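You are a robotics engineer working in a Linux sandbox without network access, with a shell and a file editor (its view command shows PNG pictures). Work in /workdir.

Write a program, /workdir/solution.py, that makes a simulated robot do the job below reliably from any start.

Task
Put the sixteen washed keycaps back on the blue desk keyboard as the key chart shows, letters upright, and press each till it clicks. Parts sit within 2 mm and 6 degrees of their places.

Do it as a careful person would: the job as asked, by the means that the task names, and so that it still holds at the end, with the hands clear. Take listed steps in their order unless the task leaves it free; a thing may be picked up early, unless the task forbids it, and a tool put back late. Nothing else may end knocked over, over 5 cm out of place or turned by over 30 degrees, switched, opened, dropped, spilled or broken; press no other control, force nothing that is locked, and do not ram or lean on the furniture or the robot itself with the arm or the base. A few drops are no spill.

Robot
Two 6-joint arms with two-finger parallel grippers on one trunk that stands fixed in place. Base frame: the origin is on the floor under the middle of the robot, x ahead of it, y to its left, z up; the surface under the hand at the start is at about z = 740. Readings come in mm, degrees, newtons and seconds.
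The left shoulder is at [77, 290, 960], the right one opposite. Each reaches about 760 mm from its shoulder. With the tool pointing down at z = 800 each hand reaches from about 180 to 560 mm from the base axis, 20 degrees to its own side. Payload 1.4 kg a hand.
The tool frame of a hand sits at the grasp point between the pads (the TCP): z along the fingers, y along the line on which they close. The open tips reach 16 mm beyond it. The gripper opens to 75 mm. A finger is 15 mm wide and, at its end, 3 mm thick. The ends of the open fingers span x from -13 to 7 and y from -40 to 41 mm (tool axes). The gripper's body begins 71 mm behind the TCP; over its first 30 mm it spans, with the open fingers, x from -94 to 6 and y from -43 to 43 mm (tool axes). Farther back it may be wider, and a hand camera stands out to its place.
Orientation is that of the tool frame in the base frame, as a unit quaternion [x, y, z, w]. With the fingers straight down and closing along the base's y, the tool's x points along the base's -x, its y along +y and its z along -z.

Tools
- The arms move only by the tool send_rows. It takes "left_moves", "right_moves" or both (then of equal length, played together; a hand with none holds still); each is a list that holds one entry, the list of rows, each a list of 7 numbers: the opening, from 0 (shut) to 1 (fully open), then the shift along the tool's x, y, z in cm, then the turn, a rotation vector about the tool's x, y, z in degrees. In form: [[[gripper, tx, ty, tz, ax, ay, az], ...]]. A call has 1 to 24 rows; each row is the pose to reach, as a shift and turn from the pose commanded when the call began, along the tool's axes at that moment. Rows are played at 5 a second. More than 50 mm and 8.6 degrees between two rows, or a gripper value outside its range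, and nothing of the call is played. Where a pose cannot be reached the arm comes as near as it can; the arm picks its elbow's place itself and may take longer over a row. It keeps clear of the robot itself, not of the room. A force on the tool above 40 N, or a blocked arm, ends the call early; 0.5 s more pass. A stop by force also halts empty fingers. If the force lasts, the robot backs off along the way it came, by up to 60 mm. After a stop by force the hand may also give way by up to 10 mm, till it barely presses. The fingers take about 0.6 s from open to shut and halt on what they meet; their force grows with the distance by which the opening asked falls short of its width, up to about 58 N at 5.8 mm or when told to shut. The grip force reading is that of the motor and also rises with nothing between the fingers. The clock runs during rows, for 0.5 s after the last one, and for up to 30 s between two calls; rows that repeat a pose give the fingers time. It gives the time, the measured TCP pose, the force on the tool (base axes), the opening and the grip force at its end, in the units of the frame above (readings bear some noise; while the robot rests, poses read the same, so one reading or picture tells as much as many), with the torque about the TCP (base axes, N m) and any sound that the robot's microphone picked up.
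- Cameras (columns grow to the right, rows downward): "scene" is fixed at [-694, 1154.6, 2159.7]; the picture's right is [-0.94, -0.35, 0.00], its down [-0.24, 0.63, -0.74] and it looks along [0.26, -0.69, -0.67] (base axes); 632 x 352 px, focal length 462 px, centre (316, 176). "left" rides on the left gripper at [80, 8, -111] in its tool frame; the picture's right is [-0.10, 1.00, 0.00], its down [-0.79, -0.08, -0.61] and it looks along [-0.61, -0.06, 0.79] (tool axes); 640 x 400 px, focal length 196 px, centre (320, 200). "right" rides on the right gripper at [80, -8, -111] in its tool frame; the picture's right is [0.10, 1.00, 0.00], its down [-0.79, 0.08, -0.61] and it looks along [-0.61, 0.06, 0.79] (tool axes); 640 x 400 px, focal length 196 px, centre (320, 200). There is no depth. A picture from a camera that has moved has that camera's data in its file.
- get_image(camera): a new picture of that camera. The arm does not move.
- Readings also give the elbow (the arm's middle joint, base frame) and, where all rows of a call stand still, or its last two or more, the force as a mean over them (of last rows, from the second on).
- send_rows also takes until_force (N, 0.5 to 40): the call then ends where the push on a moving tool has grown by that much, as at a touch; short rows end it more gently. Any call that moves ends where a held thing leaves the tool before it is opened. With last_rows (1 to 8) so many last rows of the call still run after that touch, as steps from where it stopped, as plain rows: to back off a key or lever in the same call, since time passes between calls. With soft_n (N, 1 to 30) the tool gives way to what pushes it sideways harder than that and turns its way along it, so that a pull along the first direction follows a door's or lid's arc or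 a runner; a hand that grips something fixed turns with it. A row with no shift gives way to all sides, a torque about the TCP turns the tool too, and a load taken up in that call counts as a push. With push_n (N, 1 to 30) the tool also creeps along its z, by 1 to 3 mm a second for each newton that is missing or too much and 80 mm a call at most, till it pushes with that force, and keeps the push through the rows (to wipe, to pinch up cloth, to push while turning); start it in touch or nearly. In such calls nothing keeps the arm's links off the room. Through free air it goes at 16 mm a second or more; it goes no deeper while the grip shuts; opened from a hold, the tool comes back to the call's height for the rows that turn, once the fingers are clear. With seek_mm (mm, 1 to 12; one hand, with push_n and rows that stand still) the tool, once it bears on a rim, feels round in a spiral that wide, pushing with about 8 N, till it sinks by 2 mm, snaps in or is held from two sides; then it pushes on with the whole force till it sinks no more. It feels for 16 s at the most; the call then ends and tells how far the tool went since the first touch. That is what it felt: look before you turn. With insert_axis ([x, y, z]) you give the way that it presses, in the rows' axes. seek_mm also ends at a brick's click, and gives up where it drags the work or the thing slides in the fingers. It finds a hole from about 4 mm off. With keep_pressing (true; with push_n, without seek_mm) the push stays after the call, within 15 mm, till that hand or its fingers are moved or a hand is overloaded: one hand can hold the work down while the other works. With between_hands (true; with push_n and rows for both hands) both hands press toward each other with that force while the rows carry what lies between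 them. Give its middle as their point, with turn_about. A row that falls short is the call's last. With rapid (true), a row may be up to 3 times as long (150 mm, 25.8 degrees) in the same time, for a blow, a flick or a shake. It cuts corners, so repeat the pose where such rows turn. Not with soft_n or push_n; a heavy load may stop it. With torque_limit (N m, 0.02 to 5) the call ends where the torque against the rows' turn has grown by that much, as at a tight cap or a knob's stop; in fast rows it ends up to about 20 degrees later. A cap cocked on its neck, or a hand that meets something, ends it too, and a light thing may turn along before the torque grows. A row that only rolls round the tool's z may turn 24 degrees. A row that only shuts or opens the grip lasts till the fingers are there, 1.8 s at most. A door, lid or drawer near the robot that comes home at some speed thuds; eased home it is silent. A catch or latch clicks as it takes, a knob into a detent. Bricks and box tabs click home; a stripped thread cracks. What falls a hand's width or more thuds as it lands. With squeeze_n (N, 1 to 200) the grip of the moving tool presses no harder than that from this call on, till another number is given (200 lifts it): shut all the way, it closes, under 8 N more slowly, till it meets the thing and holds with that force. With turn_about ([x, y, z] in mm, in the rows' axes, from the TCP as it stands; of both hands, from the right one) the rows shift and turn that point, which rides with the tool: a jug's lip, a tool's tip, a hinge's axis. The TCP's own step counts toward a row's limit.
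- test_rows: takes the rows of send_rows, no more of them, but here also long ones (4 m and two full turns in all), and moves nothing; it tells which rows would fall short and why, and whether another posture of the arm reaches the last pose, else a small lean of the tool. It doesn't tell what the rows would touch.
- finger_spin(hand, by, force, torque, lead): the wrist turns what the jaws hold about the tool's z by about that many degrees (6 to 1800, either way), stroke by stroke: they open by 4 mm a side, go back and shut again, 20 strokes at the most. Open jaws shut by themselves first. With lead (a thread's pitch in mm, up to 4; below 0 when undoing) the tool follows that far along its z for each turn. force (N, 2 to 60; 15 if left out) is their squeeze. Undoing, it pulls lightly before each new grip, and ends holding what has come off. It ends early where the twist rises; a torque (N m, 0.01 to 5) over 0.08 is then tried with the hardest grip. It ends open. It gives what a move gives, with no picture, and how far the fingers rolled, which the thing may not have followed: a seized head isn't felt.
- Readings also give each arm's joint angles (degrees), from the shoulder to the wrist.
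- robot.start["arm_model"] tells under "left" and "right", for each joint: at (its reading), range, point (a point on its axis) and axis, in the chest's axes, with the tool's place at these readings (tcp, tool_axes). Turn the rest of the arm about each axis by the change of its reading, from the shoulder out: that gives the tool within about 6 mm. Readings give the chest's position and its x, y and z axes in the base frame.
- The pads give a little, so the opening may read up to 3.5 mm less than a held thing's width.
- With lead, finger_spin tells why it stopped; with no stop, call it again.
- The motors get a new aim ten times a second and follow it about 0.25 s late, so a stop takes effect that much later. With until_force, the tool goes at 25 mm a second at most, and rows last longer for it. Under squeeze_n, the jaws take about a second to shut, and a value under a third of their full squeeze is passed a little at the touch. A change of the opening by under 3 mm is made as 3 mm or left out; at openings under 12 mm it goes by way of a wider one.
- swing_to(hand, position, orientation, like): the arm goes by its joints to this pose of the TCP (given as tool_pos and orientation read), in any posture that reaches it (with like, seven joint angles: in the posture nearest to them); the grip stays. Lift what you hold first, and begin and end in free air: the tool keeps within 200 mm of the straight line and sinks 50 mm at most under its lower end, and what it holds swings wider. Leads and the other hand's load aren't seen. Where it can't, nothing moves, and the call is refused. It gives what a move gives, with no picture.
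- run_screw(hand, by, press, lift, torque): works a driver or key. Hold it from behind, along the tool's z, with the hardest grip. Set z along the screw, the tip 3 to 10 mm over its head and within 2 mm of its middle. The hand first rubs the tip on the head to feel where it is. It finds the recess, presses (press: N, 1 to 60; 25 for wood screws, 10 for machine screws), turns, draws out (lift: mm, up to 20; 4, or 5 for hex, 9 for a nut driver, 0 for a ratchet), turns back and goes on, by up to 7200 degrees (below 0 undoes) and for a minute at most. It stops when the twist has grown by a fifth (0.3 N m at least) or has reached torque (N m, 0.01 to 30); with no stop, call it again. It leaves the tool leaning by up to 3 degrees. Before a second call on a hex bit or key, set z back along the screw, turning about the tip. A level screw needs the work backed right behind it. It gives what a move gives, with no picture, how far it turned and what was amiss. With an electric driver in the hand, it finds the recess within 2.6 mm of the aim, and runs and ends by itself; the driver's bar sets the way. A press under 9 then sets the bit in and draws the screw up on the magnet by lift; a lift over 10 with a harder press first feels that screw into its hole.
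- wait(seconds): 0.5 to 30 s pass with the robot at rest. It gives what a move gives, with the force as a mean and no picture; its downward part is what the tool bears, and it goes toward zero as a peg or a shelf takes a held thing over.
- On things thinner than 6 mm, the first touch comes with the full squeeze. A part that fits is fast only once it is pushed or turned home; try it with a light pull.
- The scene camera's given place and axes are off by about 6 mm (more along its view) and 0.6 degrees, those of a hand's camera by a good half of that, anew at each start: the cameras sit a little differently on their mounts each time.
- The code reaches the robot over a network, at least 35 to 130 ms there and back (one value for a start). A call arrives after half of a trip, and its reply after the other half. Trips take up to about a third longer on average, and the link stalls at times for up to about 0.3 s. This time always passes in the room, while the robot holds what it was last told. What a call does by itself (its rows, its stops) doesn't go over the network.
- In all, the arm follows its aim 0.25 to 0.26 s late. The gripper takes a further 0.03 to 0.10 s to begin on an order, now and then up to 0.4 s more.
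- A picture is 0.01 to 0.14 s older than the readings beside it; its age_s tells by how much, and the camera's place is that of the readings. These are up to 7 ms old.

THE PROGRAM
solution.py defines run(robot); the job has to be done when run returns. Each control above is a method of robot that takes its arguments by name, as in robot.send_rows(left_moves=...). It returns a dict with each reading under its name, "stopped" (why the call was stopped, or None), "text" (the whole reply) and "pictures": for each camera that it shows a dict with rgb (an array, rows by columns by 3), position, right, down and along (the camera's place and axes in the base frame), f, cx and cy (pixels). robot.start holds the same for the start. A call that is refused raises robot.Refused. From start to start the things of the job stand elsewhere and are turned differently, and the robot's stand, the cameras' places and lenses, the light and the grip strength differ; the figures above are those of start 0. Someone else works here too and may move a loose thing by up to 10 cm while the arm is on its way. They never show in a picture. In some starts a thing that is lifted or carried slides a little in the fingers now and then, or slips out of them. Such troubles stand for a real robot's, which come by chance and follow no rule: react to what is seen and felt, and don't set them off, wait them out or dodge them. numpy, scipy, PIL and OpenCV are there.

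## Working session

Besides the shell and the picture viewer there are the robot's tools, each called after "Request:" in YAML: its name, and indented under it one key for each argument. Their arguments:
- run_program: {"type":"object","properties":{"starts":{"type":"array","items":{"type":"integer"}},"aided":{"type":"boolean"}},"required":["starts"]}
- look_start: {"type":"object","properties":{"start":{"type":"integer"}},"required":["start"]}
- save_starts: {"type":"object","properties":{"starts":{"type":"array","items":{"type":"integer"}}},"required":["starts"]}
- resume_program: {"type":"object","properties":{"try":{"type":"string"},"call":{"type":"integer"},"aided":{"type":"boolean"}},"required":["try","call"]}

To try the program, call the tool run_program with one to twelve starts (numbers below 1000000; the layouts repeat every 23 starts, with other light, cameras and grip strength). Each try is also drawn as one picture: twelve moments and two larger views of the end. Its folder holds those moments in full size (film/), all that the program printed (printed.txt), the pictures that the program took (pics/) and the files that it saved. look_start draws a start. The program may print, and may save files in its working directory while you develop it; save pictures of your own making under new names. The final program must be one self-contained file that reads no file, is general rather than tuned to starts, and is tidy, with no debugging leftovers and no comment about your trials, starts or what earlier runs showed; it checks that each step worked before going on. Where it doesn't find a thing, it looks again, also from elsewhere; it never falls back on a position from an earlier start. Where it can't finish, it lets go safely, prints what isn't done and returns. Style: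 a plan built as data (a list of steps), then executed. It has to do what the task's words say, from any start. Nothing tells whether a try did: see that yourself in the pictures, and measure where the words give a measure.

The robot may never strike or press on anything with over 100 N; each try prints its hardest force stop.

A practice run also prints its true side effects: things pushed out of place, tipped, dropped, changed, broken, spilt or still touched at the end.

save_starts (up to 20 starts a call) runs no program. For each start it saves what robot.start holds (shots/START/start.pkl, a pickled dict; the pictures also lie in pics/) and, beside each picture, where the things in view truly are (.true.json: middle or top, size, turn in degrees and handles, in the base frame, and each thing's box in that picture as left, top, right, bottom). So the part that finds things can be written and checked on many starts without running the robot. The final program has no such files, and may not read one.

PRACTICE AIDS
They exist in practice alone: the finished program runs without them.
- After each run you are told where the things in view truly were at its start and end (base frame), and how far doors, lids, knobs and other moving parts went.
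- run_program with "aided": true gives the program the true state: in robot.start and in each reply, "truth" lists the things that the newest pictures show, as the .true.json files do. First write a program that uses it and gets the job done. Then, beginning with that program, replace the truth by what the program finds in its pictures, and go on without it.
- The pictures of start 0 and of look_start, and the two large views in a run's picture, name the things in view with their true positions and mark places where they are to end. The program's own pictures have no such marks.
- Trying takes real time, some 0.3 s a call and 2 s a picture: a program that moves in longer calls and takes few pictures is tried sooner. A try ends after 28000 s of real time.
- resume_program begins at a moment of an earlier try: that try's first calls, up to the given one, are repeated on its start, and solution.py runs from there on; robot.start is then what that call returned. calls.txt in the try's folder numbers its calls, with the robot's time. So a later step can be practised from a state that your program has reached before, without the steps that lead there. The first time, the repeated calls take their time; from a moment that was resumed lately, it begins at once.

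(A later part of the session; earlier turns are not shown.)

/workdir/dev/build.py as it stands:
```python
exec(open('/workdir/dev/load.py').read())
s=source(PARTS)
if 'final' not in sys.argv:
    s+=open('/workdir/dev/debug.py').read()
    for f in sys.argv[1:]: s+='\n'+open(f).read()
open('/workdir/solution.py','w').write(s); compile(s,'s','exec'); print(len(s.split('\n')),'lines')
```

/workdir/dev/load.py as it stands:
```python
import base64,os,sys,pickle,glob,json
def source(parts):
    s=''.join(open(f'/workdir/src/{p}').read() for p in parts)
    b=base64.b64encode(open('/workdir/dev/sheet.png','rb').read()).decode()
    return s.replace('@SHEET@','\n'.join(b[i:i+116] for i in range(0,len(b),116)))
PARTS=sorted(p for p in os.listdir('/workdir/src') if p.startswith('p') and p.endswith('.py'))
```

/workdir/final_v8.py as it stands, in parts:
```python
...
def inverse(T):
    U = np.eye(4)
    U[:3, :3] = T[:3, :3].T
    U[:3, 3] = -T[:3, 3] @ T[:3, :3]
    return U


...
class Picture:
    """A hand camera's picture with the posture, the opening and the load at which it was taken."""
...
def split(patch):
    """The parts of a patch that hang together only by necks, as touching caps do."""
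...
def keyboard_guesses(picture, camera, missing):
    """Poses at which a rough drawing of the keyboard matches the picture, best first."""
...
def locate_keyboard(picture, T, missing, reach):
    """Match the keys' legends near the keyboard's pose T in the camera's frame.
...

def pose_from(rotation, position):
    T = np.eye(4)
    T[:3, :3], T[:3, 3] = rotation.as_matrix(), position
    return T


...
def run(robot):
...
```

View /workdir/v/a.png

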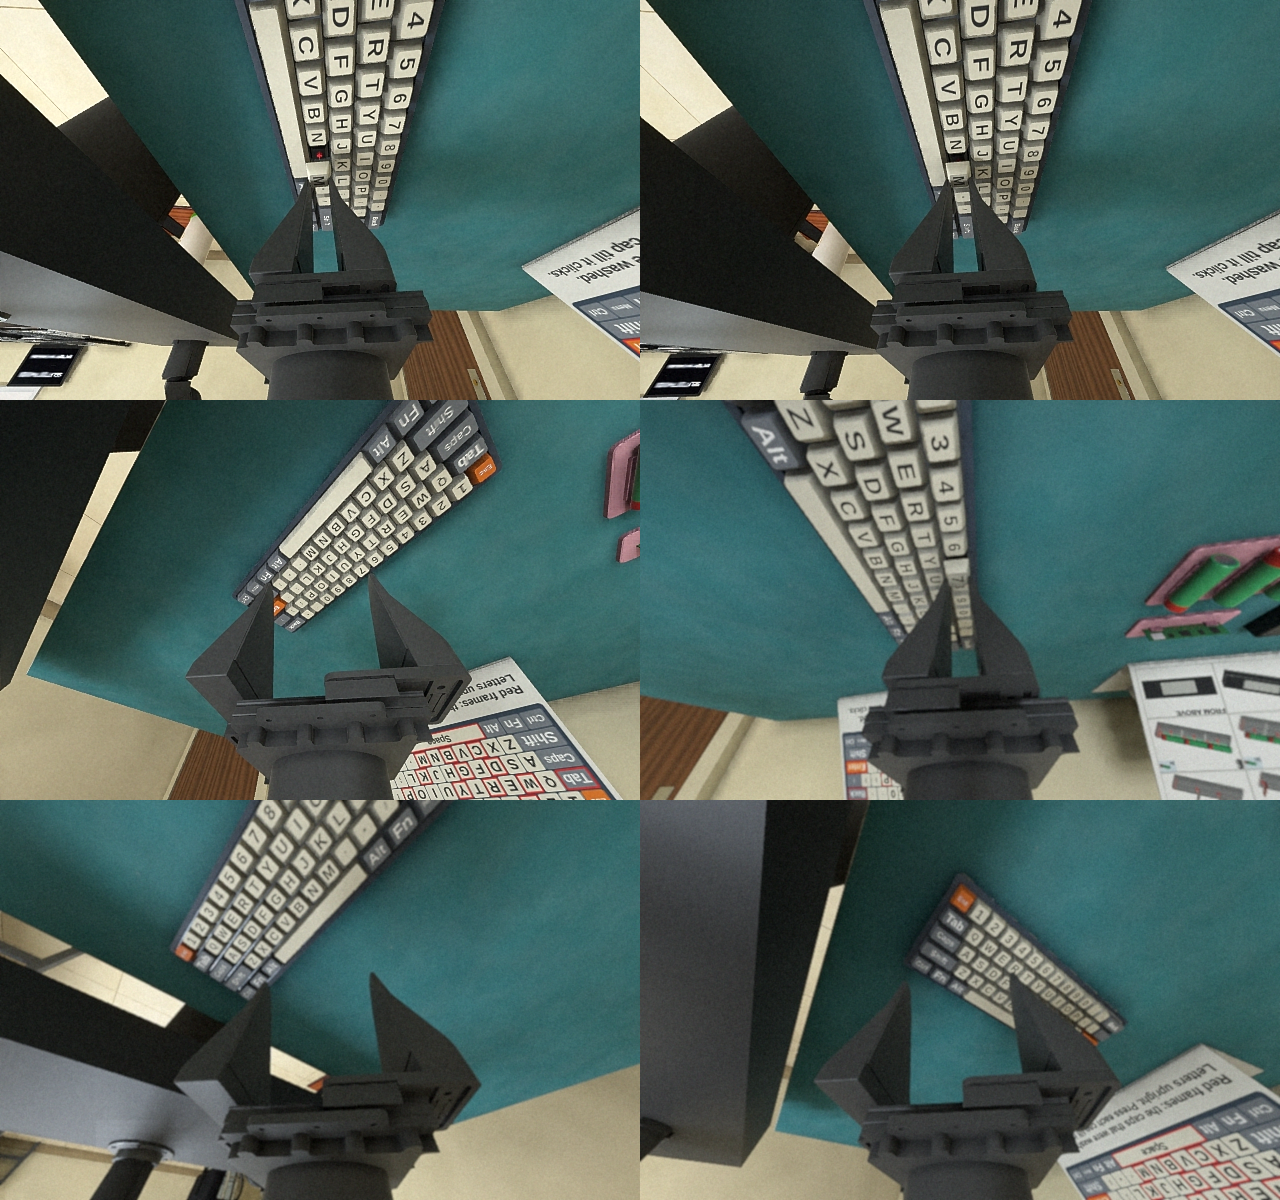

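Request:
run_program:
  starts: [2312,2313,2314,2315,2316,2317,2318,2319,2320,2321,2322]

```text
start 2312: the program ran to its end; ended at 1392 s after 618 calls; force stops 0; side effects: none; picture: runs/065_start2312/film.png
truly, at the start (base frame, mm): blue desk keyboard middle [422.0, -50.0, 753.0], turned -90.0 degrees; three keycap middle [306.0, -244.0, 745.0], turned -151.0 degrees; seven keycap middle [263.0, 127.0, 745.0], turned 122.0 degrees; back keycap middle [559.0, -205.0, 745.0], turned -68.0 degrees; tab keycap middle [389.0, -249.0, 745.0], turned -69.0 degrees; letter w keycap middle [341.0, -346.0, 745.0], turned -136.0 degrees; letter r keycap middle [272.0, 176.0, 745.0], turned -128.0 degrees; letter y keycap middle [305.0, 122.0, 745.0], turned 162.0 degrees; letter p keycap middle [270.0, -78.0, 745.0], turned 166.0 degrees; letter d keycap middle [480.0, 227.0, 745.0], turned 145.0 degrees; letter g keycap middle [432.0, -257.0, 745.0], turned 55.0 degrees; letter k keycap middle [476.0, -263.0, 745.0], turned 146.0 degrees; enter keycap middle [517.0, -77.0, 745.0], turned 168.0 degrees; letter c keycap middle [314.0, -50.0, 745.0], turned 133.0 degrees; letter b keycap middle [245.0, -30.0, 745.0], turned -3.0 degrees; letter m keycap middle [611.0, 128.0, 745.0], turned -29.0 degrees
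truly, at the end (base frame, mm): blue desk keyboard middle [422.0, -50.0, 753.0], turned -90.0 degrees; three keycap middle [460.0, 26.0, 761.0], turned -90.0 degrees; seven keycap middle [460.0, -50.0, 761.0], turned -89.0 degrees; back keycap middle [460.0, -174.0, 761.0], turned -90.0 degrees; tab keycap middle [441.0, 78.0, 761.0], turned -90.0 degrees; letter w keycap middle [441.0, 35.0, 761.0], turned -90.0 degrees; letter r keycap middle [441.0, -3.0, 761.0], turned -91.0 degrees; letter y keycap middle [441.0, -41.0, 761.0], turned -90.0 degrees; letter p keycap middle [441.0, -117.0, 761.0], turned -90.0 degrees; letter d keycap middle [422.0, 12.0, 761.0], turned -90.0 degrees; letter g keycap middle [422.0, -26.0, 761.0], turned -89.0 degrees; letter k keycap middle [422.0, -84.0, 761.0], turned -90.0 degrees; enter keycap middle [422.0, -172.0, 761.0], turned -89.0 degrees; letter c keycap middle [403.0, 2.0, 761.0], turned -90.0 degrees; letter b keycap middle [403.0, -36.0, 761.0], turned -89.0 degrees; letter m keycap middle [403.0, -74.0, 761.0], turned -90.0 degrees
16 of 16 caps have clicked home.

start 2313: the program ran to its end; ended at 1625 s after 672 calls; force stops 0; side effects: none; picture: runs/065_start2313/film.png
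truly, at the start (base frame, mm): blue desk keyboard middle [356.0, 92.0, 753.0], turned -91.0 degrees; three keycap middle [552.0, 159.0, 745.0], turned -51.0 degrees; seven keycap middle [454.0, 318.0, 745.0], turned 121.0 degrees; back keycap middle [259.0, -204.0, 745.0], turned 130.0 degrees; tab keycap middle [433.0, -168.0, 745.0], turned -63.0 degrees; letter w keycap middle [476.0, -100.0, 745.0], turned 86.0 degrees; letter r keycap middle [592.0, 396.0, 745.0], turned -49.0 degrees; letter y keycap middle [605.0, 353.0, 745.0], turned -111.0 degrees; letter p keycap middle [649.0, 106.0, 745.0], turned -47.0 degrees; letter d keycap middle [504.0, 143.0, 745.0], turned 99.0 degrees; letter g keycap middle [538.0, 72.0, 745.0], turned 46.0 degrees; letter k keycap middle [615.0, 21.0, 745.0], turned -116.0 degrees; enter keycap middle [502.0, 272.0, 745.0], turned -175.0 degrees; letter c keycap middle [436.0, -106.0, 745.0], turned 139.0 degrees; letter b keycap middle [452.0, -36.0, 745.0], turned 34.0 degrees; letter m keycap middle [456.0, 67.0, 745.0], turned 121.0 degrees
truly, at the end (base frame, mm): blue desk keyboard middle [355.0, 92.0, 753.0], turned -91.0 degrees; three keycap middle [395.0, 167.0, 761.0], turned -91.0 degrees; seven keycap middle [393.0, 91.0, 761.0], turned -91.0 degrees; back keycap middle [391.0, -33.0, 761.0], turned -91.0 degrees; tab keycap middle [377.0, 220.0, 761.0], turned -91.0 degrees; letter w keycap middle [376.0, 177.0, 761.0], turned -91.0 degrees; letter r keycap middle [375.0, 139.0, 761.0], turned -92.0 degrees; letter y keycap middle [375.0, 101.0, 761.0], turned -93.0 degrees; letter p keycap middle [373.0, 25.0, 761.0], turned -91.0 degrees; letter d keycap middle [357.0, 154.0, 761.0], turned -91.0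 degrees; letter g keycap middle [356.0, 116.0, 761.0], turned -91.0 degrees; letter k keycap middle [355.0, 59.0, 761.0], turned -91.0 degrees; enter keycap middle [353.0, -29.0, 761.0], turned -91.0 degrees; letter c keycap middle [337.0, 145.0, 761.0], turned -91.0 degrees; letter b keycap middle [337.0, 107.0, 761.0], turned -91.0 degrees; letter m keycap middle [336.0, 69.0, 761.0], turned -91.0 degrees
16 of 16 caps have clicked home.

start 2314: the program ran to its end; ended at 3806 s after 1461 calls; force stops 1, the hardest at 40 N; side effects: none; picture: runs/065_start2314/film.png
truly, at the start (base frame, mm): blue desk keyboard middle [423.0, 103.0, 753.0], turned -88.0 degrees; three keycap middle [632.0, -157.0, 745.0], turned 72.0 degrees; seven keycap middle [306.0, 37.0, 745.0], turned -34.0 degrees; back keycap middle [549.0, -71.0, 745.0], turned 87.0 degrees; tab keycap middle [218.0, 6.0, 745.0], turned -109.0 degrees; letter w keycap middle [593.0, 163.0, 745.0], turned -49.0 degrees; letter r keycap middle [480.0, 381.0, 745.0], turned 4.0 degrees; letter y keycap middle [523.0, 333.0, 745.0], turned 34.0 degrees; letter p keycap middle [353.0, -180.0, 745.0], turned 52.0 degrees; letter d keycap middle [572.0, 204.0, 745.0], turned 163.0 degrees; letter g keycap middle [409.0, -189.0, 745.0], turned -151.0 degrees; letter k keycap middle [556.0, -1.0, 745.0], turned -169.0 degrees; enter keycap middle [246.0, 370.0, 745.0], turned -112.0 degrees; letter c keycap middle [427.0, 293.0, 745.0], turned 113.0 degrees; letter b keycap middle [304.0, 149.0, 745.0], turned 65.0 degrees; letter m keycap middle [303.0, 353.0, 745.0], turned 105.0 degrees
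truly, at the end (base frame, mm): blue desk keyboard middle [423.0, 103.0, 753.0], turned -88.0 degrees; three keycap middle [459.0, 180.0, 761.0], turned -88.0 degrees; seven keycap middle [461.0, 104.0, 761.0], turned -88.0 degrees; back keycap middle [465.0, -20.0, 761.0], turned -89.0 degrees; tab keycap middle [439.0, 232.0, 761.0], turned -88.0 degrees; letter w keycap middle [440.0, 189.0, 761.0], turned -88.0 degrees; letter r keycap middle [441.0, 151.0, 761.0], turned -88.0 degrees; letter y keycap middle [442.0, 113.0, 761.0], turned -88.0 degrees; letter p keycap middle [444.0, 37.0, 761.0], turned -88.0 degrees; letter d keycap middle [421.0, 165.0, 761.0], turned -88.0 degrees; letter g keycap middle [422.0, 127.0, 761.0], turned -88.0 degrees; letter k keycap middle [424.0, 70.0, 761.0], turned -89.0 degrees; enter keycap middle [427.0, -18.0, 761.0], turned -88.0 degrees; letter c keycap middle [403.0, 155.0, 761.0], turned -88.0 degrees; letter b keycap middle [404.0, 117.0, 761.0], turned -88.0 degrees; letter m keycap middle [405.0, 79.0, 761.0], turned -88.0 degrees
16 of 16 caps have clicked home.

start 2315: the program ran to its end; ended at 1359 s after 609 calls; force stops 0; side effects: none; picture: runs/065_start2315/film.png
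truly, at the start (base frame, mm): blue desk keyboard middle [424.0, 30.0, 753.0], turned -91.0 degrees; three keycap middle [411.0, -251.0, 745.0], turned 78.0 degrees; seven keycap middle [585.0, 268.0, 745.0], turned -36.0 degrees; back keycap middle [538.0, 143.0, 745.0], turned 131.0 degrees; tab keycap middle [536.0, 263.0, 745.0], turned -95.0 degrees; letter w keycap middle [313.0, 71.0, 745.0], turned -115.0 degrees; letter r keycap middle [210.0, 97.0, 745.0], turned -6.0 degrees; letter y keycap middle [450.0, 244.0, 745.0], turned -79.0 degrees; letter p keycap middle [479.0, -177.0, 745.0], turned -165.0 degrees; letter d keycap middle [622.0, 140.0, 745.0], turned 142.0 degrees; letter g keycap middle [625.0, -152.0, 745.0], turned 6.0 degrees; letter k keycap middle [307.0, -101.0, 745.0], turned 4.0 degrees; enter keycap middle [308.0, 254.0, 745.0], turned -161.0 degrees; letter c keycap middle [336.0, 12.0, 745.0], turned -23.0 degrees; letter b keycap middle [535.0, -271.0, 745.0], turned -29.0 degrees; letter m keycap middle [282.0, 145.0, 745.0], turned -136.0 degrees
truly, at the end (base frame, mm): blue desk keyboard middle [423.0, 30.0, 753.0], turned -91.0 degrees; three keycap middle [462.0, 105.0, 761.0], turned -91.0 degrees; seven keycap middle [461.0, 29.0, 761.0], turned -91.0 degrees; back keycap middle [458.0, -95.0, 761.0], turned -91.0 degrees; tab keycap middle [444.0, 158.0, 761.0], turned -91.0 degrees; letter w keycap middle [444.0, 115.0, 761.0], turned -91.0 degrees; letter r keycap middle [443.0, 77.0, 761.0], turned -91.0 degrees; letter y keycap middle [442.0, 39.0, 761.0], turned -91.0 degrees; letter p keycap middle [440.0, -37.0, 761.0], turned -91.0 degrees; letter d keycap middle [424.0, 92.0, 761.0], turned -90.0 degrees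; letter g keycap middle [423.0, 54.0, 761.0], turned -91.0 degrees; letter k keycap middle [422.0, -4.0, 761.0], turned -91.0 degrees; enter keycap middle [420.0, -92.0, 761.0], turned -91.0 degrees; letter c keycap middle [405.0, 83.0, 761.0], turned -92.0 degrees; letter b keycap middle [404.0, 44.0, 761.0], turned -91.0 degrees; letter m keycap middle [403.0, 6.0, 761.0], turned -92.0 degrees
16 of 16 caps have clicked home.

start 2316: the program ran to its end; ended at 3670 s after 1610 calls; force stops 1, the hardest at 40 N; side effects: none; picture: runs/065_start2316/film.png
truly, at the start (base frame, mm): blue desk keyboard middle [522.0, -115.0, 753.0], turned -89.0 degrees; three keycap middle [415.0, -284.0, 745.0], turned -28.0 degrees; seven keycap middle [676.0, -12.0, 745.0], turned -49.0 degrees; back keycap middle [429.0, 21.0, 745.0], turned -31.0 degrees; tab keycap middle [391.0, -131.0, 745.0], turned -160.0 degrees; letter w keycap middle [632.0, -43.0, 745.0], turned -122.0 degrees; letter r keycap middle [670.0, -63.0, 745.0], turned -88.0 degrees; letter y keycap middle [272.0, -31.0, 745.0], turned -54.0 degrees; letter p keycap middle [454.0, -405.0, 745.0], turned -20.0 degrees; letter d keycap middle [419.0, -58.0, 745.0], turned -140.0 degrees; letter g keycap middle [294.0, -292.0, 745.0], turned 13.0 degrees; enter keycap middle [544.0, 194.0, 745.0], turned -6.0 degrees; letter c keycap middle [295.0, 37.0, 745.0], turned 68.0 degrees; letter m keycap middle [454.0, 122.0, 745.0], turned 85.0 degrees; space bar middle [649.0, -202.0, 745.0], turned 121.0 degrees; green lithium cell middle [508.0, 260.0, 754.0], turned 0.0 degrees
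truly, at the end (base frame, mm): blue desk keyboard middle [521.0, -115.0, 753.0], turned -89.0 degrees; three keycap middle [558.0, -38.0, 761.0], turned -90.0 degrees; seven keycap middle [559.0, -115.0, 761.0], turned -89.0 degrees; back keycap middle [561.0, -238.0, 761.0], turned -90.0 degrees; tab keycap middle [539.0, 14.0, 761.0], turned -89.0 degrees; letter w keycap middle [539.0, -29.0, 761.0], turned -89.0 degrees; letter r keycap middle [540.0, -67.0, 761.0], turned -89.0 degrees; letter y keycap middle [540.0, -105.0, 761.0], turned -88.0 degrees; letter d keycap middle [521.0, -53.0, 761.0], turned -89.0 degrees; letter g keycap middle [521.0, -91.0, 761.0], turned -91.0 degrees; letter k keycap middle [522.0, -149.0, 761.0], turned -90.0 degrees; enter keycap middle [523.0, -237.0, 761.0], turned -90.0 degrees; letter c keycap middle [502.0, -63.0, 761.0], turned -89.0 degrees; letter b keycap middle [502.0, -101.0, 761.0], turned -90.0 degrees; letter m keycap middle [503.0, -139.0, 761.0], turned -90.0 degrees; space bar middle [483.0, -104.0, 761.0], turned -90.0 degrees
16 of 16 caps have clicked home.

start 2317: the program ran to its end; ended at 2118 s after 949 calls; force stops 0; side effects: none; picture: runs/065_start2317/film.png
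truly, at the start (base frame, mm): blue desk keyboard middle [419.0, 31.0, 753.0], turned -89.0 degrees; three keycap middle [594.0, -262.0, 745.0], turned -77.0 degrees; seven keycap middle [542.0, 50.0, 745.0], turned -84.0 degrees; back keycap middle [201.0, -45.0, 745.0], turned -163.0 degrees; tab keycap middle [413.0, 254.0, 745.0], turned 69.0 degrees; letter w keycap middle [558.0, -69.0, 745.0], turned 121.0 degrees; letter r keycap middle [319.0, 42.0, 745.0], turned 25.0 degrees; letter y keycap middle [279.0, 333.0, 745.0], turned 141.0 degrees; letter p keycap middle [267.0, 18.0, 745.0], turned 138.0 degrees; letter d keycap middle [564.0, 100.0, 745.0], turned -90.0 degrees; letter g keycap middle [536.0, 5.0, 745.0], turned -156.0 degrees; letter k keycap middle [424.0, -153.0, 745.0], turned -114.0 degrees; enter keycap middle [521.0, -156.0, 745.0], turned -99.0 degrees; letter c keycap middle [204.0, 108.0, 745.0], turned 12.0 degrees; letter b keycap middle [505.0, -88.0, 745.0], turned -45.0 degrees; letter m keycap middle [560.0, 156.0, 745.0], turned 147.0 degrees
truly, at the end (base frame, mm): blue desk keyboard middle [418.0, 31.0, 753.0], turned -89.0 degrees; three keycap middle [455.0, 108.0, 761.0], turned -89.0 degrees; seven keycap middle [457.0, 32.0, 761.0], turned -89.0 degrees; back keycap middle [459.0, -92.0, 761.0], turned -89.0 degrees; tab keycap middle [435.0, 160.0, 761.0], turned -89.0 degrees; letter w keycap middle [436.0, 117.0, 761.0], turned -89.0 degrees; letter r keycap middle [437.0, 79.0, 761.0], turned -89.0 degrees; letter y keycap middle [437.0, 41.0, 761.0], turned -89.0 degrees; letter p keycap middle [439.0, -35.0, 761.0], turned -88.0 degrees; letter d keycap middle [417.0, 93.0, 761.0], turned -89.0 degrees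; letter g keycap middle [418.0, 55.0, 761.0], turned -89.0 degrees; letter k keycap middle [419.0, -2.0, 761.0], turned -89.0 degrees; enter keycap middle [420.0, -91.0, 761.0], turned -89.0 degrees; letter c keycap middle [399.0, 83.0, 761.0], turned -89.0 degrees; letter b keycap middle [399.0, 45.0, 761.0], turned -89.0 degrees; letter m keycap middle [400.0, 7.0, 761.0], turned -89.0 degrees
16 of 16 caps have clicked home.

start 2318: the program ran to its end; ended at 2066 s after 891 calls; force stops 0; side effects: none; picture: runs/065_start2318/film.png
truly, at the start (base frame, mm): blue desk keyboard middle [388.0, 78.0, 753.0], turned -90.0 degrees; three keycap middle [409.0, -196.0, 745.0], turned 127.0 degrees; seven keycap middle [555.0, -83.0, 745.0], turned 175.0 degrees; back keycap middle [613.0, 53.0, 745.0], turned 85.0 degrees; tab keycap middle [251.0, -273.0, 745.0], turned -72.0 degrees; letter w keycap middle [482.0, -4.0, 745.0], turned -165.0 degrees; letter r keycap middle [406.0, 321.0, 745.0], turned 129.0 degrees; letter y keycap middle [535.0, -34.0, 745.0], turned -94.0 degrees; letter p keycap middle [300.0, -175.0, 745.0], turned -129.0 degrees; letter d keycap middle [596.0, 267.0, 745.0], turned 19.0 degrees; letter g keycap middle [428.0, -288.0, 745.0], turned -155.0 degrees; letter k keycap middle [279.0, 167.0, 745.0], turned -114.0 degrees; enter keycap middle [230.0, 153.0, 745.0], turned -4.0 degrees; letter c keycap middle [619.0, 172.0, 745.0], turned -132.0 degrees; letter b keycap middle [259.0, -3.0, 745.0], turned -113.0 degrees; letter m keycap middle [280.0, 279.0, 745.0], turned -158.0 degrees
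truly, at the end (base frame, mm): blue desk keyboard middle [388.0, 78.0, 753.0], turned -90.0 degrees; three keycap middle [426.0, 154.0, 761.0], turned -90.0 degrees; seven keycap middle [426.0, 78.0, 761.0], turned -90.0 degrees; back keycap middle [425.0, -46.0, 761.0], turned -90.0 degrees; tab keycap middle [407.0, 206.0, 761.0], turned -90.0 degrees; letter w keycap middle [407.0, 163.0, 761.0], turned -90.0 degrees; letter r keycap middle [407.0, 125.0, 761.0], turned -90.0 degrees; letter y keycap middle [407.0, 87.0, 761.0], turned -90.0 degrees; letter p keycap middle [407.0, 11.0, 761.0], turned -90.0 degrees; letter d keycap middle [388.0, 140.0, 761.0], turned -90.0 degrees; letter g keycap middle [388.0, 102.0, 761.0], turned -90.0 degrees; letter k keycap middle [388.0, 44.0, 761.0], turned -90.0 degrees; enter keycap middle [387.0, -44.0, 761.0], turned -90.0 degrees; letter c keycap middle [369.0, 130.0, 761.0], turned -90.0 degrees; letter b keycap middle [369.0, 92.0, 761.0], turned -90.0 degrees; letter m keycap middle [369.0, 54.0, 761.0], turned -90.0 degrees
16 of 16 caps have clicked home.

start 2319: the program ran to its end; ended at 1400 s after 621 calls; force stops 0; side effects: none; picture: runs/065_start2319/film.png
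truly, at the start (base frame, mm): blue desk keyboard middle [436.0, 99.0, 753.0], turned -89.0 degrees; three keycap middle [332.0, -37.0, 745.0], turned -176.0 degrees; seven keycap middle [491.0, 284.0, 745.0], turned -61.0 degrees; back keycap middle [350.0, 157.0, 745.0], turned -72.0 degrees; tab keycap middle [540.0, 167.0, 745.0], turned -111.0 degrees; letter w keycap middle [541.0, -30.0, 745.0], turned 152.0 degrees; letter r keycap middle [369.0, 355.0, 745.0], turned 53.0 degrees; letter y keycap middle [307.0, 158.0, 745.0], turned 3.0 degrees; letter p keycap middle [568.0, -209.0, 745.0], turned 35.0 degrees; letter d keycap middle [528.0, 33.0, 745.0], turned 100.0 degrees; letter g keycap middle [273.0, 53.0, 745.0], turned -178.0 degrees; letter k keycap middle [335.0, -132.0, 745.0], turned 141.0 degrees; enter keycap middle [317.0, 257.0, 745.0], turned -167.0 degrees; letter c keycap middle [389.0, 279.0, 745.0], turned -115.0 degrees; letter b keycap middle [593.0, 31.0, 745.0], turned 54.0 degrees; letter m keycap middle [264.0, 137.0, 745.0], turned 79.0 degrees
truly, at the end (base frame, mm): blue desk keyboard middle [436.0, 99.0, 753.0], turned -89.0 degrees; three keycap middle [473.0, 176.0, 761.0], turned -89.0 degrees; seven keycap middle [474.0, 100.0, 761.0], turned -89.0 degrees; back keycap middle [475.0, -24.0, 761.0], turned -89.0 degrees; tab keycap middle [453.0, 228.0, 761.0], turned -89.0 degrees; letter w keycap middle [454.0, 185.0, 761.0], turned -89.0 degrees; letter r keycap middle [454.0, 147.0, 761.0], turned -94.0 degrees; letter y keycap middle [455.0, 109.0, 761.0], turned -89.0 degrees; letter p keycap middle [456.0, 33.0, 761.0], turned -89.0 degrees; letter d keycap middle [435.0, 161.0, 761.0], turned -89.0 degrees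; letter g keycap middle [435.0, 123.0, 761.0], turned -89.0 degrees; letter k keycap middle [436.0, 66.0, 761.0], turned -89.0 degrees; enter keycap middle [437.0, -22.0, 761.0], turned -89.0 degrees; letter c keycap middle [416.0, 151.0, 761.0], turned -89.0 degrees; letter b keycap middle [416.0, 113.0, 761.0], turned -89.0 degrees; letter m keycap middle [417.0, 75.0, 761.0], turned -89.0 degrees
16 of 16 caps have clicked home.

start 2320: the program ran to its end; ended at 1417 s after 636 calls; force stops 0; side effects: none; picture: runs/065_start2320/film.png
truly, at the start (base frame, mm): blue desk keyboard middle [440.0, -24.0, 753.0], turned -92.0 degrees; three keycap middle [434.0, -210.0, 745.0], turned -63.0 degrees; seven keycap middle [267.0, 93.0, 745.0], turned 14.0 degrees; back keycap middle [546.0, -145.0, 745.0], turned -139.0 degrees; tab keycap middle [548.0, 31.0, 745.0], turned 130.0 degrees; letter w keycap middle [317.0, -240.0, 745.0], turned 2.0 degrees; letter r keycap middle [209.0, 115.0, 745.0], turned 12.0 degrees; letter y keycap middle [205.0, 37.0, 745.0], turned -94.0 degrees; letter p keycap middle [271.0, -105.0, 745.0], turned 176.0 degrees; letter d keycap middle [523.0, 251.0, 745.0], turned -11.0 degrees; letter g keycap middle [344.0, -173.0, 745.0], turned -58.0 degrees; letter k keycap middle [342.0, -12.0, 745.0], turned 138.0 degrees; enter keycap middle [579.0, -69.0, 745.0], turned -33.0 degrees; letter c keycap middle [569.0, -21.0, 745.0], turned 126.0 degrees; letter b keycap middle [588.0, -290.0, 745.0], turned -144.0 degrees; letter m keycap middle [524.0, -23.0, 745.0], turned -12.0 degrees
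truly, at the end (base frame, mm): blue desk keyboard middle [440.0, -24.0, 753.0], turned -92.0 degrees; three keycap middle [481.0, 51.0, 761.0], turned -92.0 degrees; seven keycap middle [478.0, -25.0, 761.0], turned -92.0 degrees; back keycap middle [474.0, -149.0, 761.0], turned -92.0 degrees; tab keycap middle [463.0, 104.0, 761.0], turned -92.0 degrees; letter w keycap middle [462.0, 61.0, 761.0], turned -91.0 degrees; letter r keycap middle [461.0, 23.0, 761.0], turned -92.0 degrees; letter y keycap middle [459.0, -15.0, 761.0], turned -92.0 degrees; letter p keycap middle [457.0, -91.0, 761.0], turned -92.0 degrees; letter d keycap middle [442.0, 38.0, 761.0], turned -92.0 degrees; letter g keycap middle [441.0, 0.0, 761.0], turned -92.0 degrees; letter k keycap middle [439.0, -57.0, 761.0], turned -92.0 degrees; enter keycap middle [436.0, -145.0, 761.0], turned -92.0 degrees; letter c keycap middle [423.0, 29.0, 761.0], turned -91.0 degrees; letter b keycap middle [421.0, -9.0, 761.0], turned -94.0 degrees; letter m keycap middle [420.0, -47.0, 761.0], turned -91.0 degrees
16 of 16 caps have clicked home.

start 2321: the program ran to its end; ended at 1537 s after 683 calls; force stops 0; side effects: none; picture: runs/065_start2321/film.png
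truly, at the start (base frame, mm): blue desk keyboard middle [304.0, 34.0, 753.0], turned -103.0 degrees; three keycap middle [416.0, -197.0, 745.0], turned 142.0 degrees; seven keycap middle [476.0, 117.0, 745.0], turned -103.0 degrees; back keycap middle [353.0, -396.0, 745.0], turned -150.0 degrees; tab keycap middle [517.0, -379.0, 745.0], turned -53.0 degrees; letter w keycap middle [547.0, -302.0, 745.0], turned 116.0 degrees; letter r keycap middle [376.0, -185.0, 745.0], turned 36.0 degrees; letter y keycap middle [633.0, -93.0, 745.0], turned 112.0 degrees; letter p keycap middle [249.0, -361.0, 745.0], turned -77.0 degrees; letter d keycap middle [567.0, -121.0, 745.0], turned 176.0 degrees; letter g keycap middle [437.0, -341.0, 745.0], turned 99.0 degrees; letter k keycap middle [586.0, -170.0, 745.0], turned 147.0 degrees; enter keycap middle [344.0, -235.0, 745.0], turned -5.0 degrees; letter c keycap middle [516.0, -8.0, 745.0], turned 2.0 degrees; letter b keycap middle [447.0, -260.0, 745.0], turned -13.0 degrees; letter m keycap middle [497.0, 51.0, 745.0], turned 64.0 degrees
truly, at the end (base frame, mm): blue desk keyboard middle [303.0, 34.0, 753.0], turned -103.0 degrees; three keycap middle [358.0, 100.0, 761.0], turned -103.0 degrees; seven keycap middle [340.0, 25.0, 761.0], turned -103.0 degrees; back keycap middle [313.0, -95.0, 761.0], turned -103.0 degrees; tab keycap middle [351.0, 155.0, 761.0], turned -103.0 degrees; letter w keycap middle [341.0, 113.0, 761.0], turned -104.0 degrees; letter r keycap middle [333.0, 76.0, 761.0], turned -103.0 degrees; letter y keycap middle [324.0, 39.0, 761.0], turned -103.0 degrees; letter p keycap middle [307.0, -35.0, 761.0], turned -103.0 degrees; letter d keycap middle [317.0, 94.0, 761.0],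 turned -104.0 degrees; letter g keycap middle [309.0, 57.0, 761.0], turned -103.0 degrees; letter k keycap middle [296.0, 1.0, 761.0], turned -104.0 degrees; enter keycap middle [276.0, -84.0, 761.0], turned -103.0 degrees; letter c keycap middle [297.0, 89.0, 761.0], turned -102.0 degrees; letter b keycap middle [288.0, 52.0, 761.0], turned -103.0 degrees; letter m keycap middle [279.0, 15.0, 761.0], turned -103.0 degrees
16 of 16 caps have clicked home.

start 2322: the program ran to its end; ended at 1890 s after 831 calls; force stops 1, the hardest at 40 N; side effects: none; picture: runs/065_start2322/film.png
truly, at the start (base frame, mm): blue desk keyboard middle [430.0, 8.0, 753.0], turned -90.0 degrees; three keycap middle [303.0, 25.0, 745.0], turned 30.0 degrees; seven keycap middle [543.0, 267.0, 745.0], turned -124.0 degrees; back keycap middle [314.0, -207.0, 745.0], turned -119.0 degrees; tab keycap middle [614.0, 85.0, 745.0], turned -24.0 degrees; letter w keycap middle [402.0, -268.0, 745.0], turned 174.0 degrees; letter r keycap middle [416.0, 221.0, 745.0], turned -94.0 degrees; letter y keycap middle [526.0, -4.0, 745.0], turned 48.0 degrees; letter p keycap middle [187.0, -206.0, 745.0], turned -171.0 degrees; letter d keycap middle [365.0, 239.0, 745.0], turned -26.0 degrees; letter g keycap middle [473.0, -250.0, 745.0], turned -178.0 degrees; letter k keycap middle [573.0, -149.0, 745.0], turned -6.0 degrees; enter keycap middle [609.0, -45.0, 745.0], turned -101.0 degrees; letter c keycap middle [624.0, -106.0, 745.0], turned -26.0 degrees; letter b keycap middle [330.0, -24.0, 745.0], turned -122.0 degrees; letter m keycap middle [497.0, 222.0, 745.0], turned 134.0 degrees
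truly, at the end (base frame, mm): blue desk keyboard middle [430.0, 8.0, 753.0], turned -90.0 degrees; three keycap middle [468.0, 84.0, 761.0], turned -90.0 degrees; seven keycap middle [468.0, 8.0, 761.0], turned -89.0 degrees; back keycap middle [468.0, -116.0, 761.0], turned -90.0 degrees; tab keycap middle [448.0, 137.0, 761.0], turned -90.0 degrees; letter w keycap middle [449.0, 94.0, 761.0], turned -90.0 degrees; letter r keycap middle [449.0, 56.0, 761.0], turned -90.0 degrees; letter y keycap middle [449.0, 18.0, 761.0], turned -90.0 degrees; letter p keycap middle [449.0, -59.0, 761.0], turned -89.0 degrees; letter d keycap middle [429.0, 70.0, 761.0], turned -90.0 degrees; letter g keycap middle [430.0, 32.0, 761.0], turned -90.0 degrees; letter k keycap middle [430.0, -25.0, 761.0], turned -90.0 degrees; enter keycap middle [430.0, -113.0, 761.0], turned -91.0 degrees; letter c keycap middle [410.0, 60.0, 761.0], turned -91.0 degrees; letter b keycap middle [410.0, 22.0, 761.0], turned -90.0 degrees; letter m keycap middle [410.0, -16.0, 761.0], turned -89.0 degrees
16 of 16 caps have clicked home.
```

```bash
cd /workdir && cat > dev/endview.py <<'E'
import sys,glob,json,cv2,numpy as np,importlib.util
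spec=importlib.util.spec_from_file_location('s','/workdir/final_v8.py'); S=importlib.util.module_from_spec(spec); spec.loader.exec_module(S)
from multiprocessing import Pool
def one(run):
    fs=sorted(glob.glob(run+'/pics/*.png'),key=lambda f:int(f.split('/')[-1].split('_')[0]))[::-1][:5]
    acc=None
    best=None
    for f in fs:
        if 'scene' in f: continue
        d=json.load(open(f[:-4]+'.json')); d['rgb']=cv2.imread(f)[...,::-1]
        cam=np.eye(4); cam[:3,:3]=np.array([d['right'],d['down'],d['along']]).T; cam[:3,3]=d['position']
        side='left' if 'left' in f else 'right'
        m=np.eye(4); sg=1 if side=='left' else -1
        m[:3,:3]=np.array([[-.1*sg,1,0],[-.79,-.08*sg,-.61],[-.61,-.06*sg,.79]]).T; m[:3,3]=(78,8*sg,-127)
        p=S.Picture(d,side,None,75,m)
        for T in S.keyboard_guesses(p,cam,set()):
            r=S.locate_keyboard(p,S.inverse(cam)@T,set(),12)
            if r and len(r[0])>=10:
                H=cv2.findHomography(r[0][:,:2],r[1])[0]
                g=np.array([[1/1.35,0,-152],[0,-1/1.35,57],[0,0,1]])
                im=cv2.warpPerspective(cv2.imread(f),H@g,(410,154),flags=cv2.INTER_CUBIC|cv2.WARP_INVERSE_MAP)
                if best is None or len(r[0])>best[0]: best=len(r[0]),im
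                break
        if best and best[0]>40: break
    im=best[1] if best else np.zeros((154,410,3),np.uint8)
    cv2.putText(im,run.split('start')[-1],(2,12),0,0.5,(0,255,255),2)
    return im
runs=sorted(sum((glob.glob(f'/workdir/runs/{r}_start*') for r in sys.argv[1:]),[]))
ims=Pool(4).map(one,runs)
while len(ims)%3: ims.append(ims[0]*0)
cv2.imwrite('/workdir/v/a.png',np.vstack([np.hstack(ims[i:i+3]) for i in range(0,len(ims),3)]))
E
sed -i 's/^from multiprocessing import Pool/import multiprocessing; Pool=multiprocessing.get_context("fork").Pool; cv2.setNumThreads(0)/' dev/endview.py; time python3 dev/endview.py 064 065
```

```text
real	0m11.479s
user	0m21.265s
sys	0m0.255s
```

View /workdir/v/a.png

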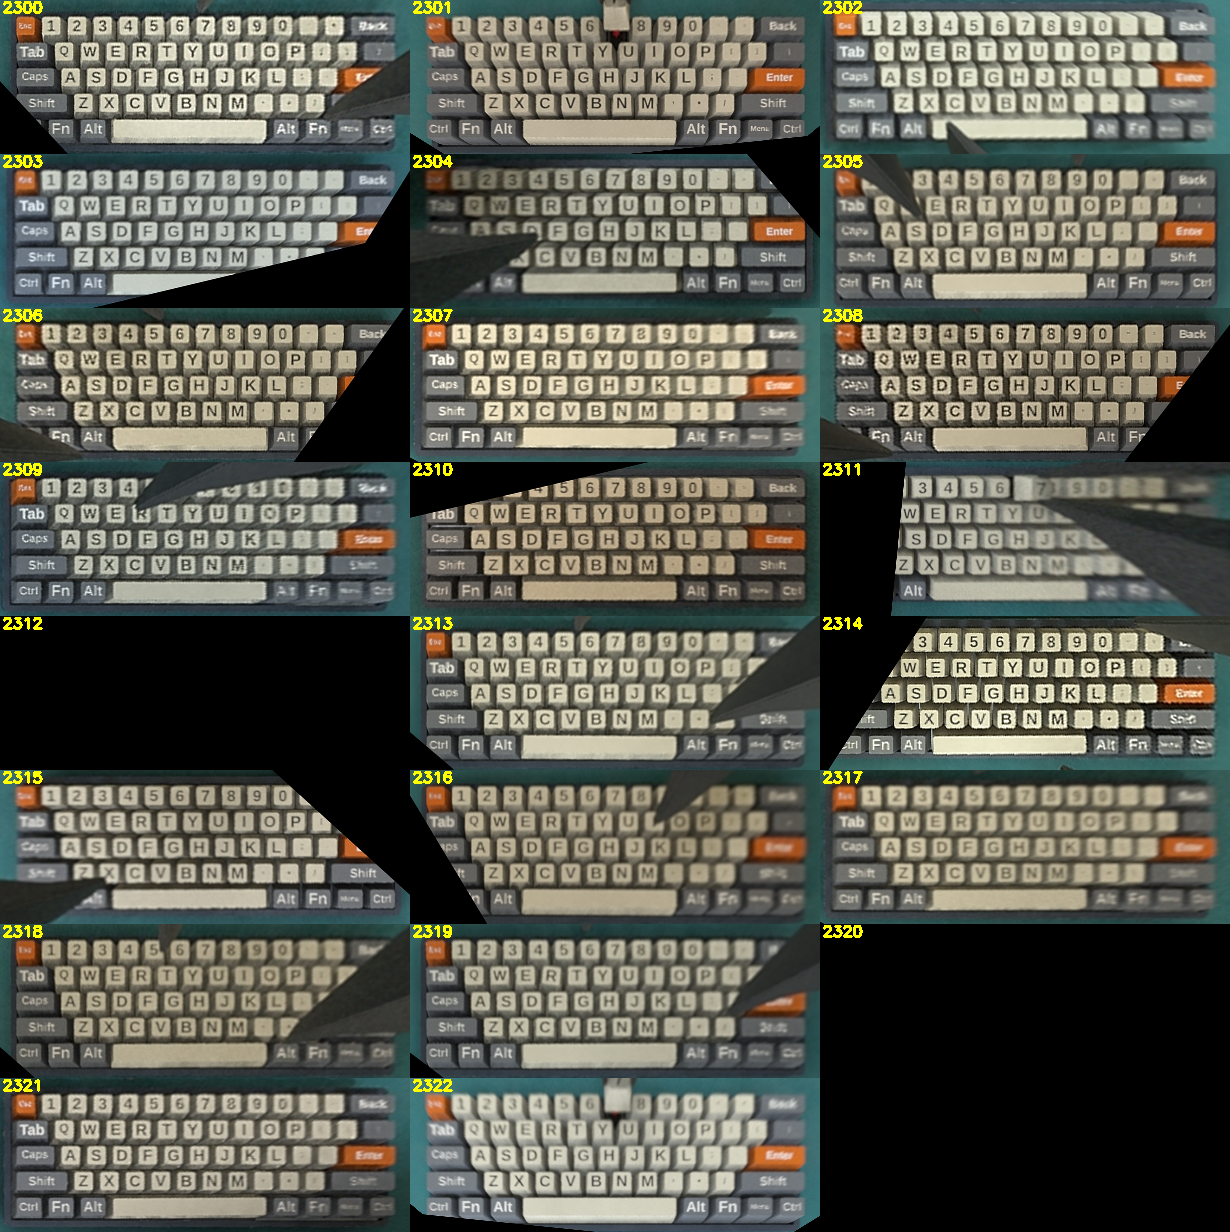

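```bash
cd /workdir && python3 - <<'E'
import cv2,glob,numpy as np
ims=[]
for r in ('2312','2320'):
    fs=sorted(glob.glob(f'runs/065_start{r}/pics/*.png'),key=lambda f:int(f.split('/')[-1].split('_')[0]))[-3:]
    ims+= [cv2.imread(f)[:270,110:530] for f in fs]
cv2.imwrite('v/a.png',np.vstack([np.hstack(ims[i:i+3]) for i in range(0,6,3)]))
E
cat dev/debug.py | head -90
```

```text
# ======== development instrumentation ========
import pickle as _pk, time as _time, traceback as _tb, functools as _ft
np.set_printoptions(precision=2, suppress=True, linewidth=220)
_OUT = open('out.txt', 'w'); _LOG = []; _S = dict(n=0, t=0, truth={}, pic=0)
def P(*a): print('[%d %.0fs]' % (_S['n'], _S['t']), *a, file=_OUT, flush=True)
_NM = {'three': '3', 'seven': '7', 'back': 'Back', 'tab': 'Tab', 'enter': 'Enter', 'space': 'Space', 'blue': 'keyboard'}
def _short(n):
    w = n.split(); return w[1].upper() if w[0] == 'letter' else _NM.get(w[0], n)
class _Robot:
    def __init__(s, r): s._r = r; s.start = r.start; s.Refused = r.Refused
    def __getattr__(s, k):
        f = getattr(s._r, k)
        def g(**kw):
            if _S['n'] > MAXCALLS: raise RuntimeError('too many calls')
            r = f(**kw); _S['n'] += 1
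            if 'time' in r: _S['t'] = r['time']
            if r.get('truth'): _S['truth'] = {_short(t['name']): t for t in r['truth']}
            ex = [l for l in r['text'].split('\n') if l and not l.startswith(('hardest', 'left joints', 'right joints', 'left_', 'right_', 'chest', 'head', 'time', 'stops so'))] if k == 'send_rows' else []
            if ex and not (kw.get(next(iter(kw)))[0][0][0] == 0 and _S.get('wd') and 'left the tool' in ex[0] and len(ex) == 1): P('   !', ex)
            _S['reply'] = r if k == 'send_rows' else _S.get('reply')
            return r
        return g
def _wrap(cls, name, before=None, after=None):
    f = getattr(cls, name, None)
    if f is None: return
    @_ft.wraps(f)
    def g(s, *a, **k):
        if before: before(s, *a, **k)
        try: r = f(s, *a, **k)
        except Trouble as e:
            if cls is not Arm and not getattr(e, 'told', 0): P('  X', name, type(e).__name__, e); e.told = 1
            raise
        if after: after(s, r, *a, **k)
        return r
    setattr(cls, name, g)
def _tr(n):
    t = _S['truth'].get(n); return t and (t['centre'], t['yaw'], t['tilt'], t['foot_top_z'])
def _g(g): return '%s p%d s%d w%d' % (g.side, g.pitch, g.skew, g.width)
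def _look(s, r):
    r.n = _S['n']; _LOG.append(dict(k='look', n=_S['n'], side=s.side, q=s.q, opening=s.opening, mount=s.mount, tip=s.tip(), truth=_S['truth'], step=_S.get('step'), load=s.load and (s.load.key.name, s.load.pose),
        board=s.estimate.pose('keyboard') if 'keyboard' in s.estimate.placed else None, seated=set(_S['job'].scene.seated)))
_wrap(Arm, 'look', after=_look)
def _settled(s, r, T, tolerance=0, tries=0, point=(0, 0, 0)): P('    settle', r, apply(s.tip(), point) - apply(T, point), 'droop', s.droop)
_wrap(Arm, 'settle', after=_settled)
_wrap(Arm, 'push', after=lambda s, r, T, force, **k: P('    push', force, 'off', s.tip()[:3, 3] - T[:3, 3], 'F', _S['reply'][s.side + '_contact_force'], 'open', s.opening, s.clicked))
_wrap(Estimate, 'feel', before=lambda s, side, q, point, height: P('    feel h %.2f est %.2f' % (height - TABLE, apply(s.tip(side, q), point)[2] - TABLE)))
_see = Estimate.see
def _see2(s, picture, name, rough, points, pixels, noise):
    rel = lambda: inverse(s.pose(name)) @ s.tip(picture.side, picture.q)
    a = rel() if name in s.placed else None
    r = _see(s, picture, name, rough, points, pixels, noise)
    _LOG.append(dict(k='see', n=picture.n, name=name, points=points, pixels=pixels, ok=r, pose=s.pose(name) if name in s.placed else None, tip=s.tip(picture.side, picture.q)))
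    if a is not None and (name == 'keyboard' or _S.get('step') == name or not r): P('    see', name, len(points), r, 'tip change', rel()[:3, 3] - a[:3, 3], '%.2f deg' % length(between(a, rel())[3:]))
    return r
Estimate.see = _see2
_wrap(Job, '__init__', before=lambda s, robot: _S.update(job=s))
_wrap(Job, 'view', after=lambda s, r, side, T: P(' view', side, T[:3, 3].round(), round(heading(T @ DOWN)), r[1], 'lying', len(s.scene.lying), 'unread', len(s.scene.unread), _tr(_S.get('step')) or ''))
_wrap(Job, 'measure_fingers', after=lambda s, r, side: P('mount', side, s.arms[side].mount[:3, 3] + (2, 0, 16)))
def _dump(s, r, names):
    if len(names) > 1: _pk.dump({k: (v.__dict__ if k == 'estimate' else v) for k, v in s.scene.__dict__.items()}, open('scene.pkl', 'wb'))
_wrap(Job, 'find_caps', after=_dump)
def _seat(s, name, limit, patience):
    _S['step'] = name
    if name not in s.scene.seated: P('== seat', name, limit)
_wrap(Job, 'seat', before=_seat)
_wrap(Planner, 'next_move', after=lambda s, r, key, *a: P('  move %.1f' % r.cost, r.action, r.grasp and _g(r.grasp), 'stem' if r.goal is None else (r.goal[:3, 3].round().tolist(), round(tilt(r.goal)))))
_wrap(Job, 'pick', before=lambda s, arm, key, g: P('  pick', key.name, _g(g), s.scene.pose(key.name)[:3, 3].round(), round(heading(s.scene.pose(key.name))), 'tilt', round(tilt(s.scene.pose(key.name)))))
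_wrap(Job, 'grip', after=lambda s, r, arm, key, g: P('    grip', arm.opening, between(inverse(g.hold), arm.load.pose) if r else None))
def _chk(s, arm, picture): _S['before'] = arm.load.pose
_wrap(Job, 'check_load', before=_chk, after=lambda s, r, arm, picture: P('    load', between(_S['before'], arm.load.pose)[:2], arm.opening))
_wrap(Job, 'set_down', before=lambda s, arm, goal, *a: P('  set down', goal[:3, 3].round(), round(heading(goal))))
_wrap(Job, 'push_home', before=lambda s, arm, key, held: (P('  insert' if arm.load else '  press'), _S.update(ins=arm.load)), after=lambda s, r, arm, key, held: P('  OK', key.name))
_wrap(Job, 'drag', before=lambda s, arm, key, m: P('  drag', _g(m.grasp), s.scene.pose(key.name)[:2, 3].round(), m.goal[:2, 3].round()))
_wrap(Job, 'shove', before=lambda s, arm, key, m: P('  draw', _g(m.grasp), (m.goal - s.scene.pose('keyboard'))[:2, 3].round(), _tr('keyboard')), after=lambda s, r, *a: P('  drawn', s.scene.shoved, _tr('keyboard')))
_wrap(Scene, 'note_pop', after=lambda s, r, p: P('  POP', s.doubted))
_wrap(Job, 'sight_keyboard', before=lambda s, arm: P('  sight'))
_wrap(Job, 'inspect', before=lambda s: P('== seat inspect'), after=lambda s, r: P('inspected', sorted(set(WASHED) - s.scene.seated)))
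_wrap(Arm, 'anchor', after=lambda s, r: P('    anchor', s.command_known))
for _n in 'close_in line_up hover_over find_keyboard make_move choose_move park let_go press press_again insert carry salvage'.split(): _wrap(Job, _n)
_wrap(Job, 'reach_in', before=lambda s, arm, key, g: P('  reach', _g(g), 'h %.0f' % grip_height(g), round(key.x), round(key.y)))
def _kb(n):
    t, k = _S['truth'].get(n), _S['truth'].get('keyboard')
    return t and k and (apply(inverse(level(*k['centre'][:2], 0, k['yaw'])), t['centre']).round().tolist(), round(t['tilt']), round(t['yaw'] - k['yaw']))
_wrap(Job, 'find_on_keyboard', after=lambda s, r, key: P('  litter', np.round(r), _kb(key.name)))
_wrap(Arm, 'shut', after=lambda s, r, q: P('    shut', s.opening))
_lose = Estimate.lose
def _lose2(s, name, T): P('    lost', name, apply(inverse(s.pose('keyboard')), T[:3, 3]).round()); _lose(s, name, T)
Estimate.lose = _lose2
```

View /workdir/v/a.png

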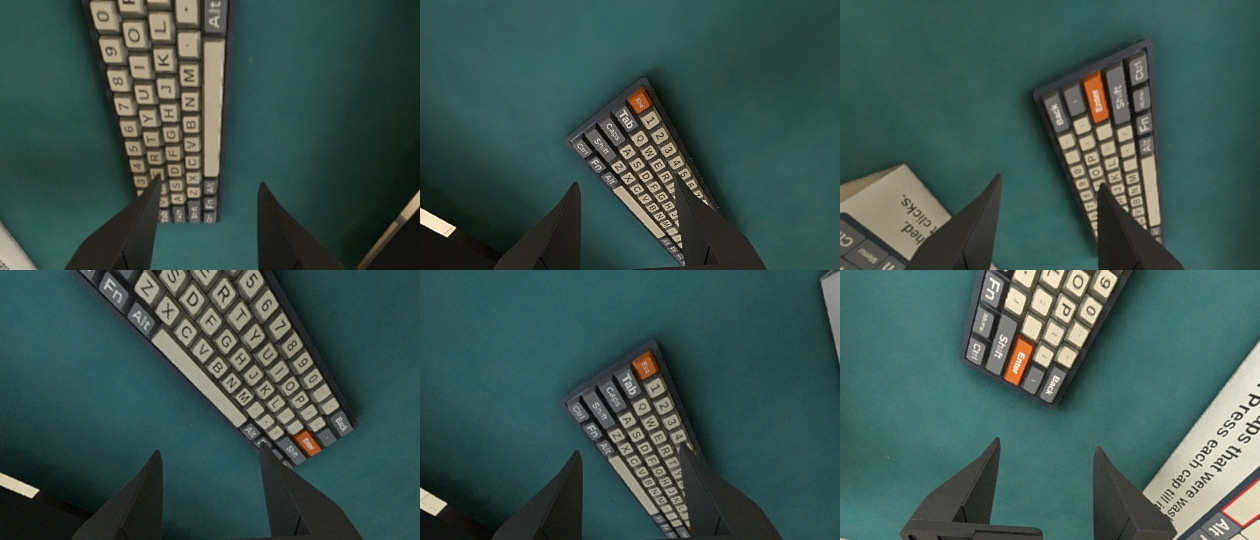

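```bash
cd /workdir && grep -n "MAXCALLS" dev/debug.py | head -3; sed -i 's/^MAXCALLS *= *1500/MAXCALLS = 2600/' dev/debug.py; python3 dev/build.py; cat dev/sum.py | head -40
```

```text
16:            if _S['n'] > MAXCALLS: raise RuntimeError('too many calls')
100:CHECK = False; MAXCALLS = 1500
2233 lines
import sys,re,collections
for d in sys.argv[1:]:
    L=open(f'/workdir/runs/{d}/out.txt').read().split('\n'); print('=====',d, L[-2][-80:])
    line=''; views=0; easy=0
    for l in L:
        m=re.match(r'\[(\d+) (\d+)s\] *(.*)',l)
        if not m:
            if l: print(l[:200])
            continue
        n,t=m[1],m[3]
        if t.startswith('view'): views+=1; continue
        if t.startswith(('== seat','pick','X','OK')) and views: line+=' v%d'%views; views=0
        if t.startswith('== seat'):
            if re.fullmatch(r'\w+@\d+: [lr]-?\d+(>put [lr]-?\d+)?>ins OK',line): easy+=1
            elif ' ' in line.strip(): print(line)
            line='%s@%s:'%(t.split()[2],n)
        elif t.startswith('pick'): w=t.split(); line+=' '+w[2][0]+w[3][1:]+(w[4] if w[4]!='s0' else '')+('' if w[-1]=='0' else 't'+w[-1])
        elif t.startswith('set down'): line+='>put'
        elif t.startswith('insert'): line+='>ins'
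        elif t.startswith(('press','draw ','drag','sight','reach','litter','DROP')): line+='>'+t.split()[0]
        elif t.startswith('OK'): line+=' OK'
        elif t.startswith('X'):
            w=t.split(); s=' '.join(w[3:])
            for a,b in (('slipped','SLIP'),('has been moved','mv'),('it is not where','gone'),('does not click','NOCLICK'),('come to rest','NOREST'),('legend','LEGEND'),('slid in','SLID'),('keyboard is not','KBD'),('no good grip','GRIP'),('got away','AWAY'),('not to be seen','UNSEEN'),('no longer free','TAKEN'),('no longer room','ROOM'),('no longer reach','REACH'),('would not go','GIVEUP'),('force','FORCE')):
                if a in s: s=b
            line+='(%s@%s)'%(s[:40],n) if s not in('mv','gone') else '(%s)'%s
    print(line,'| plain',easy)
```

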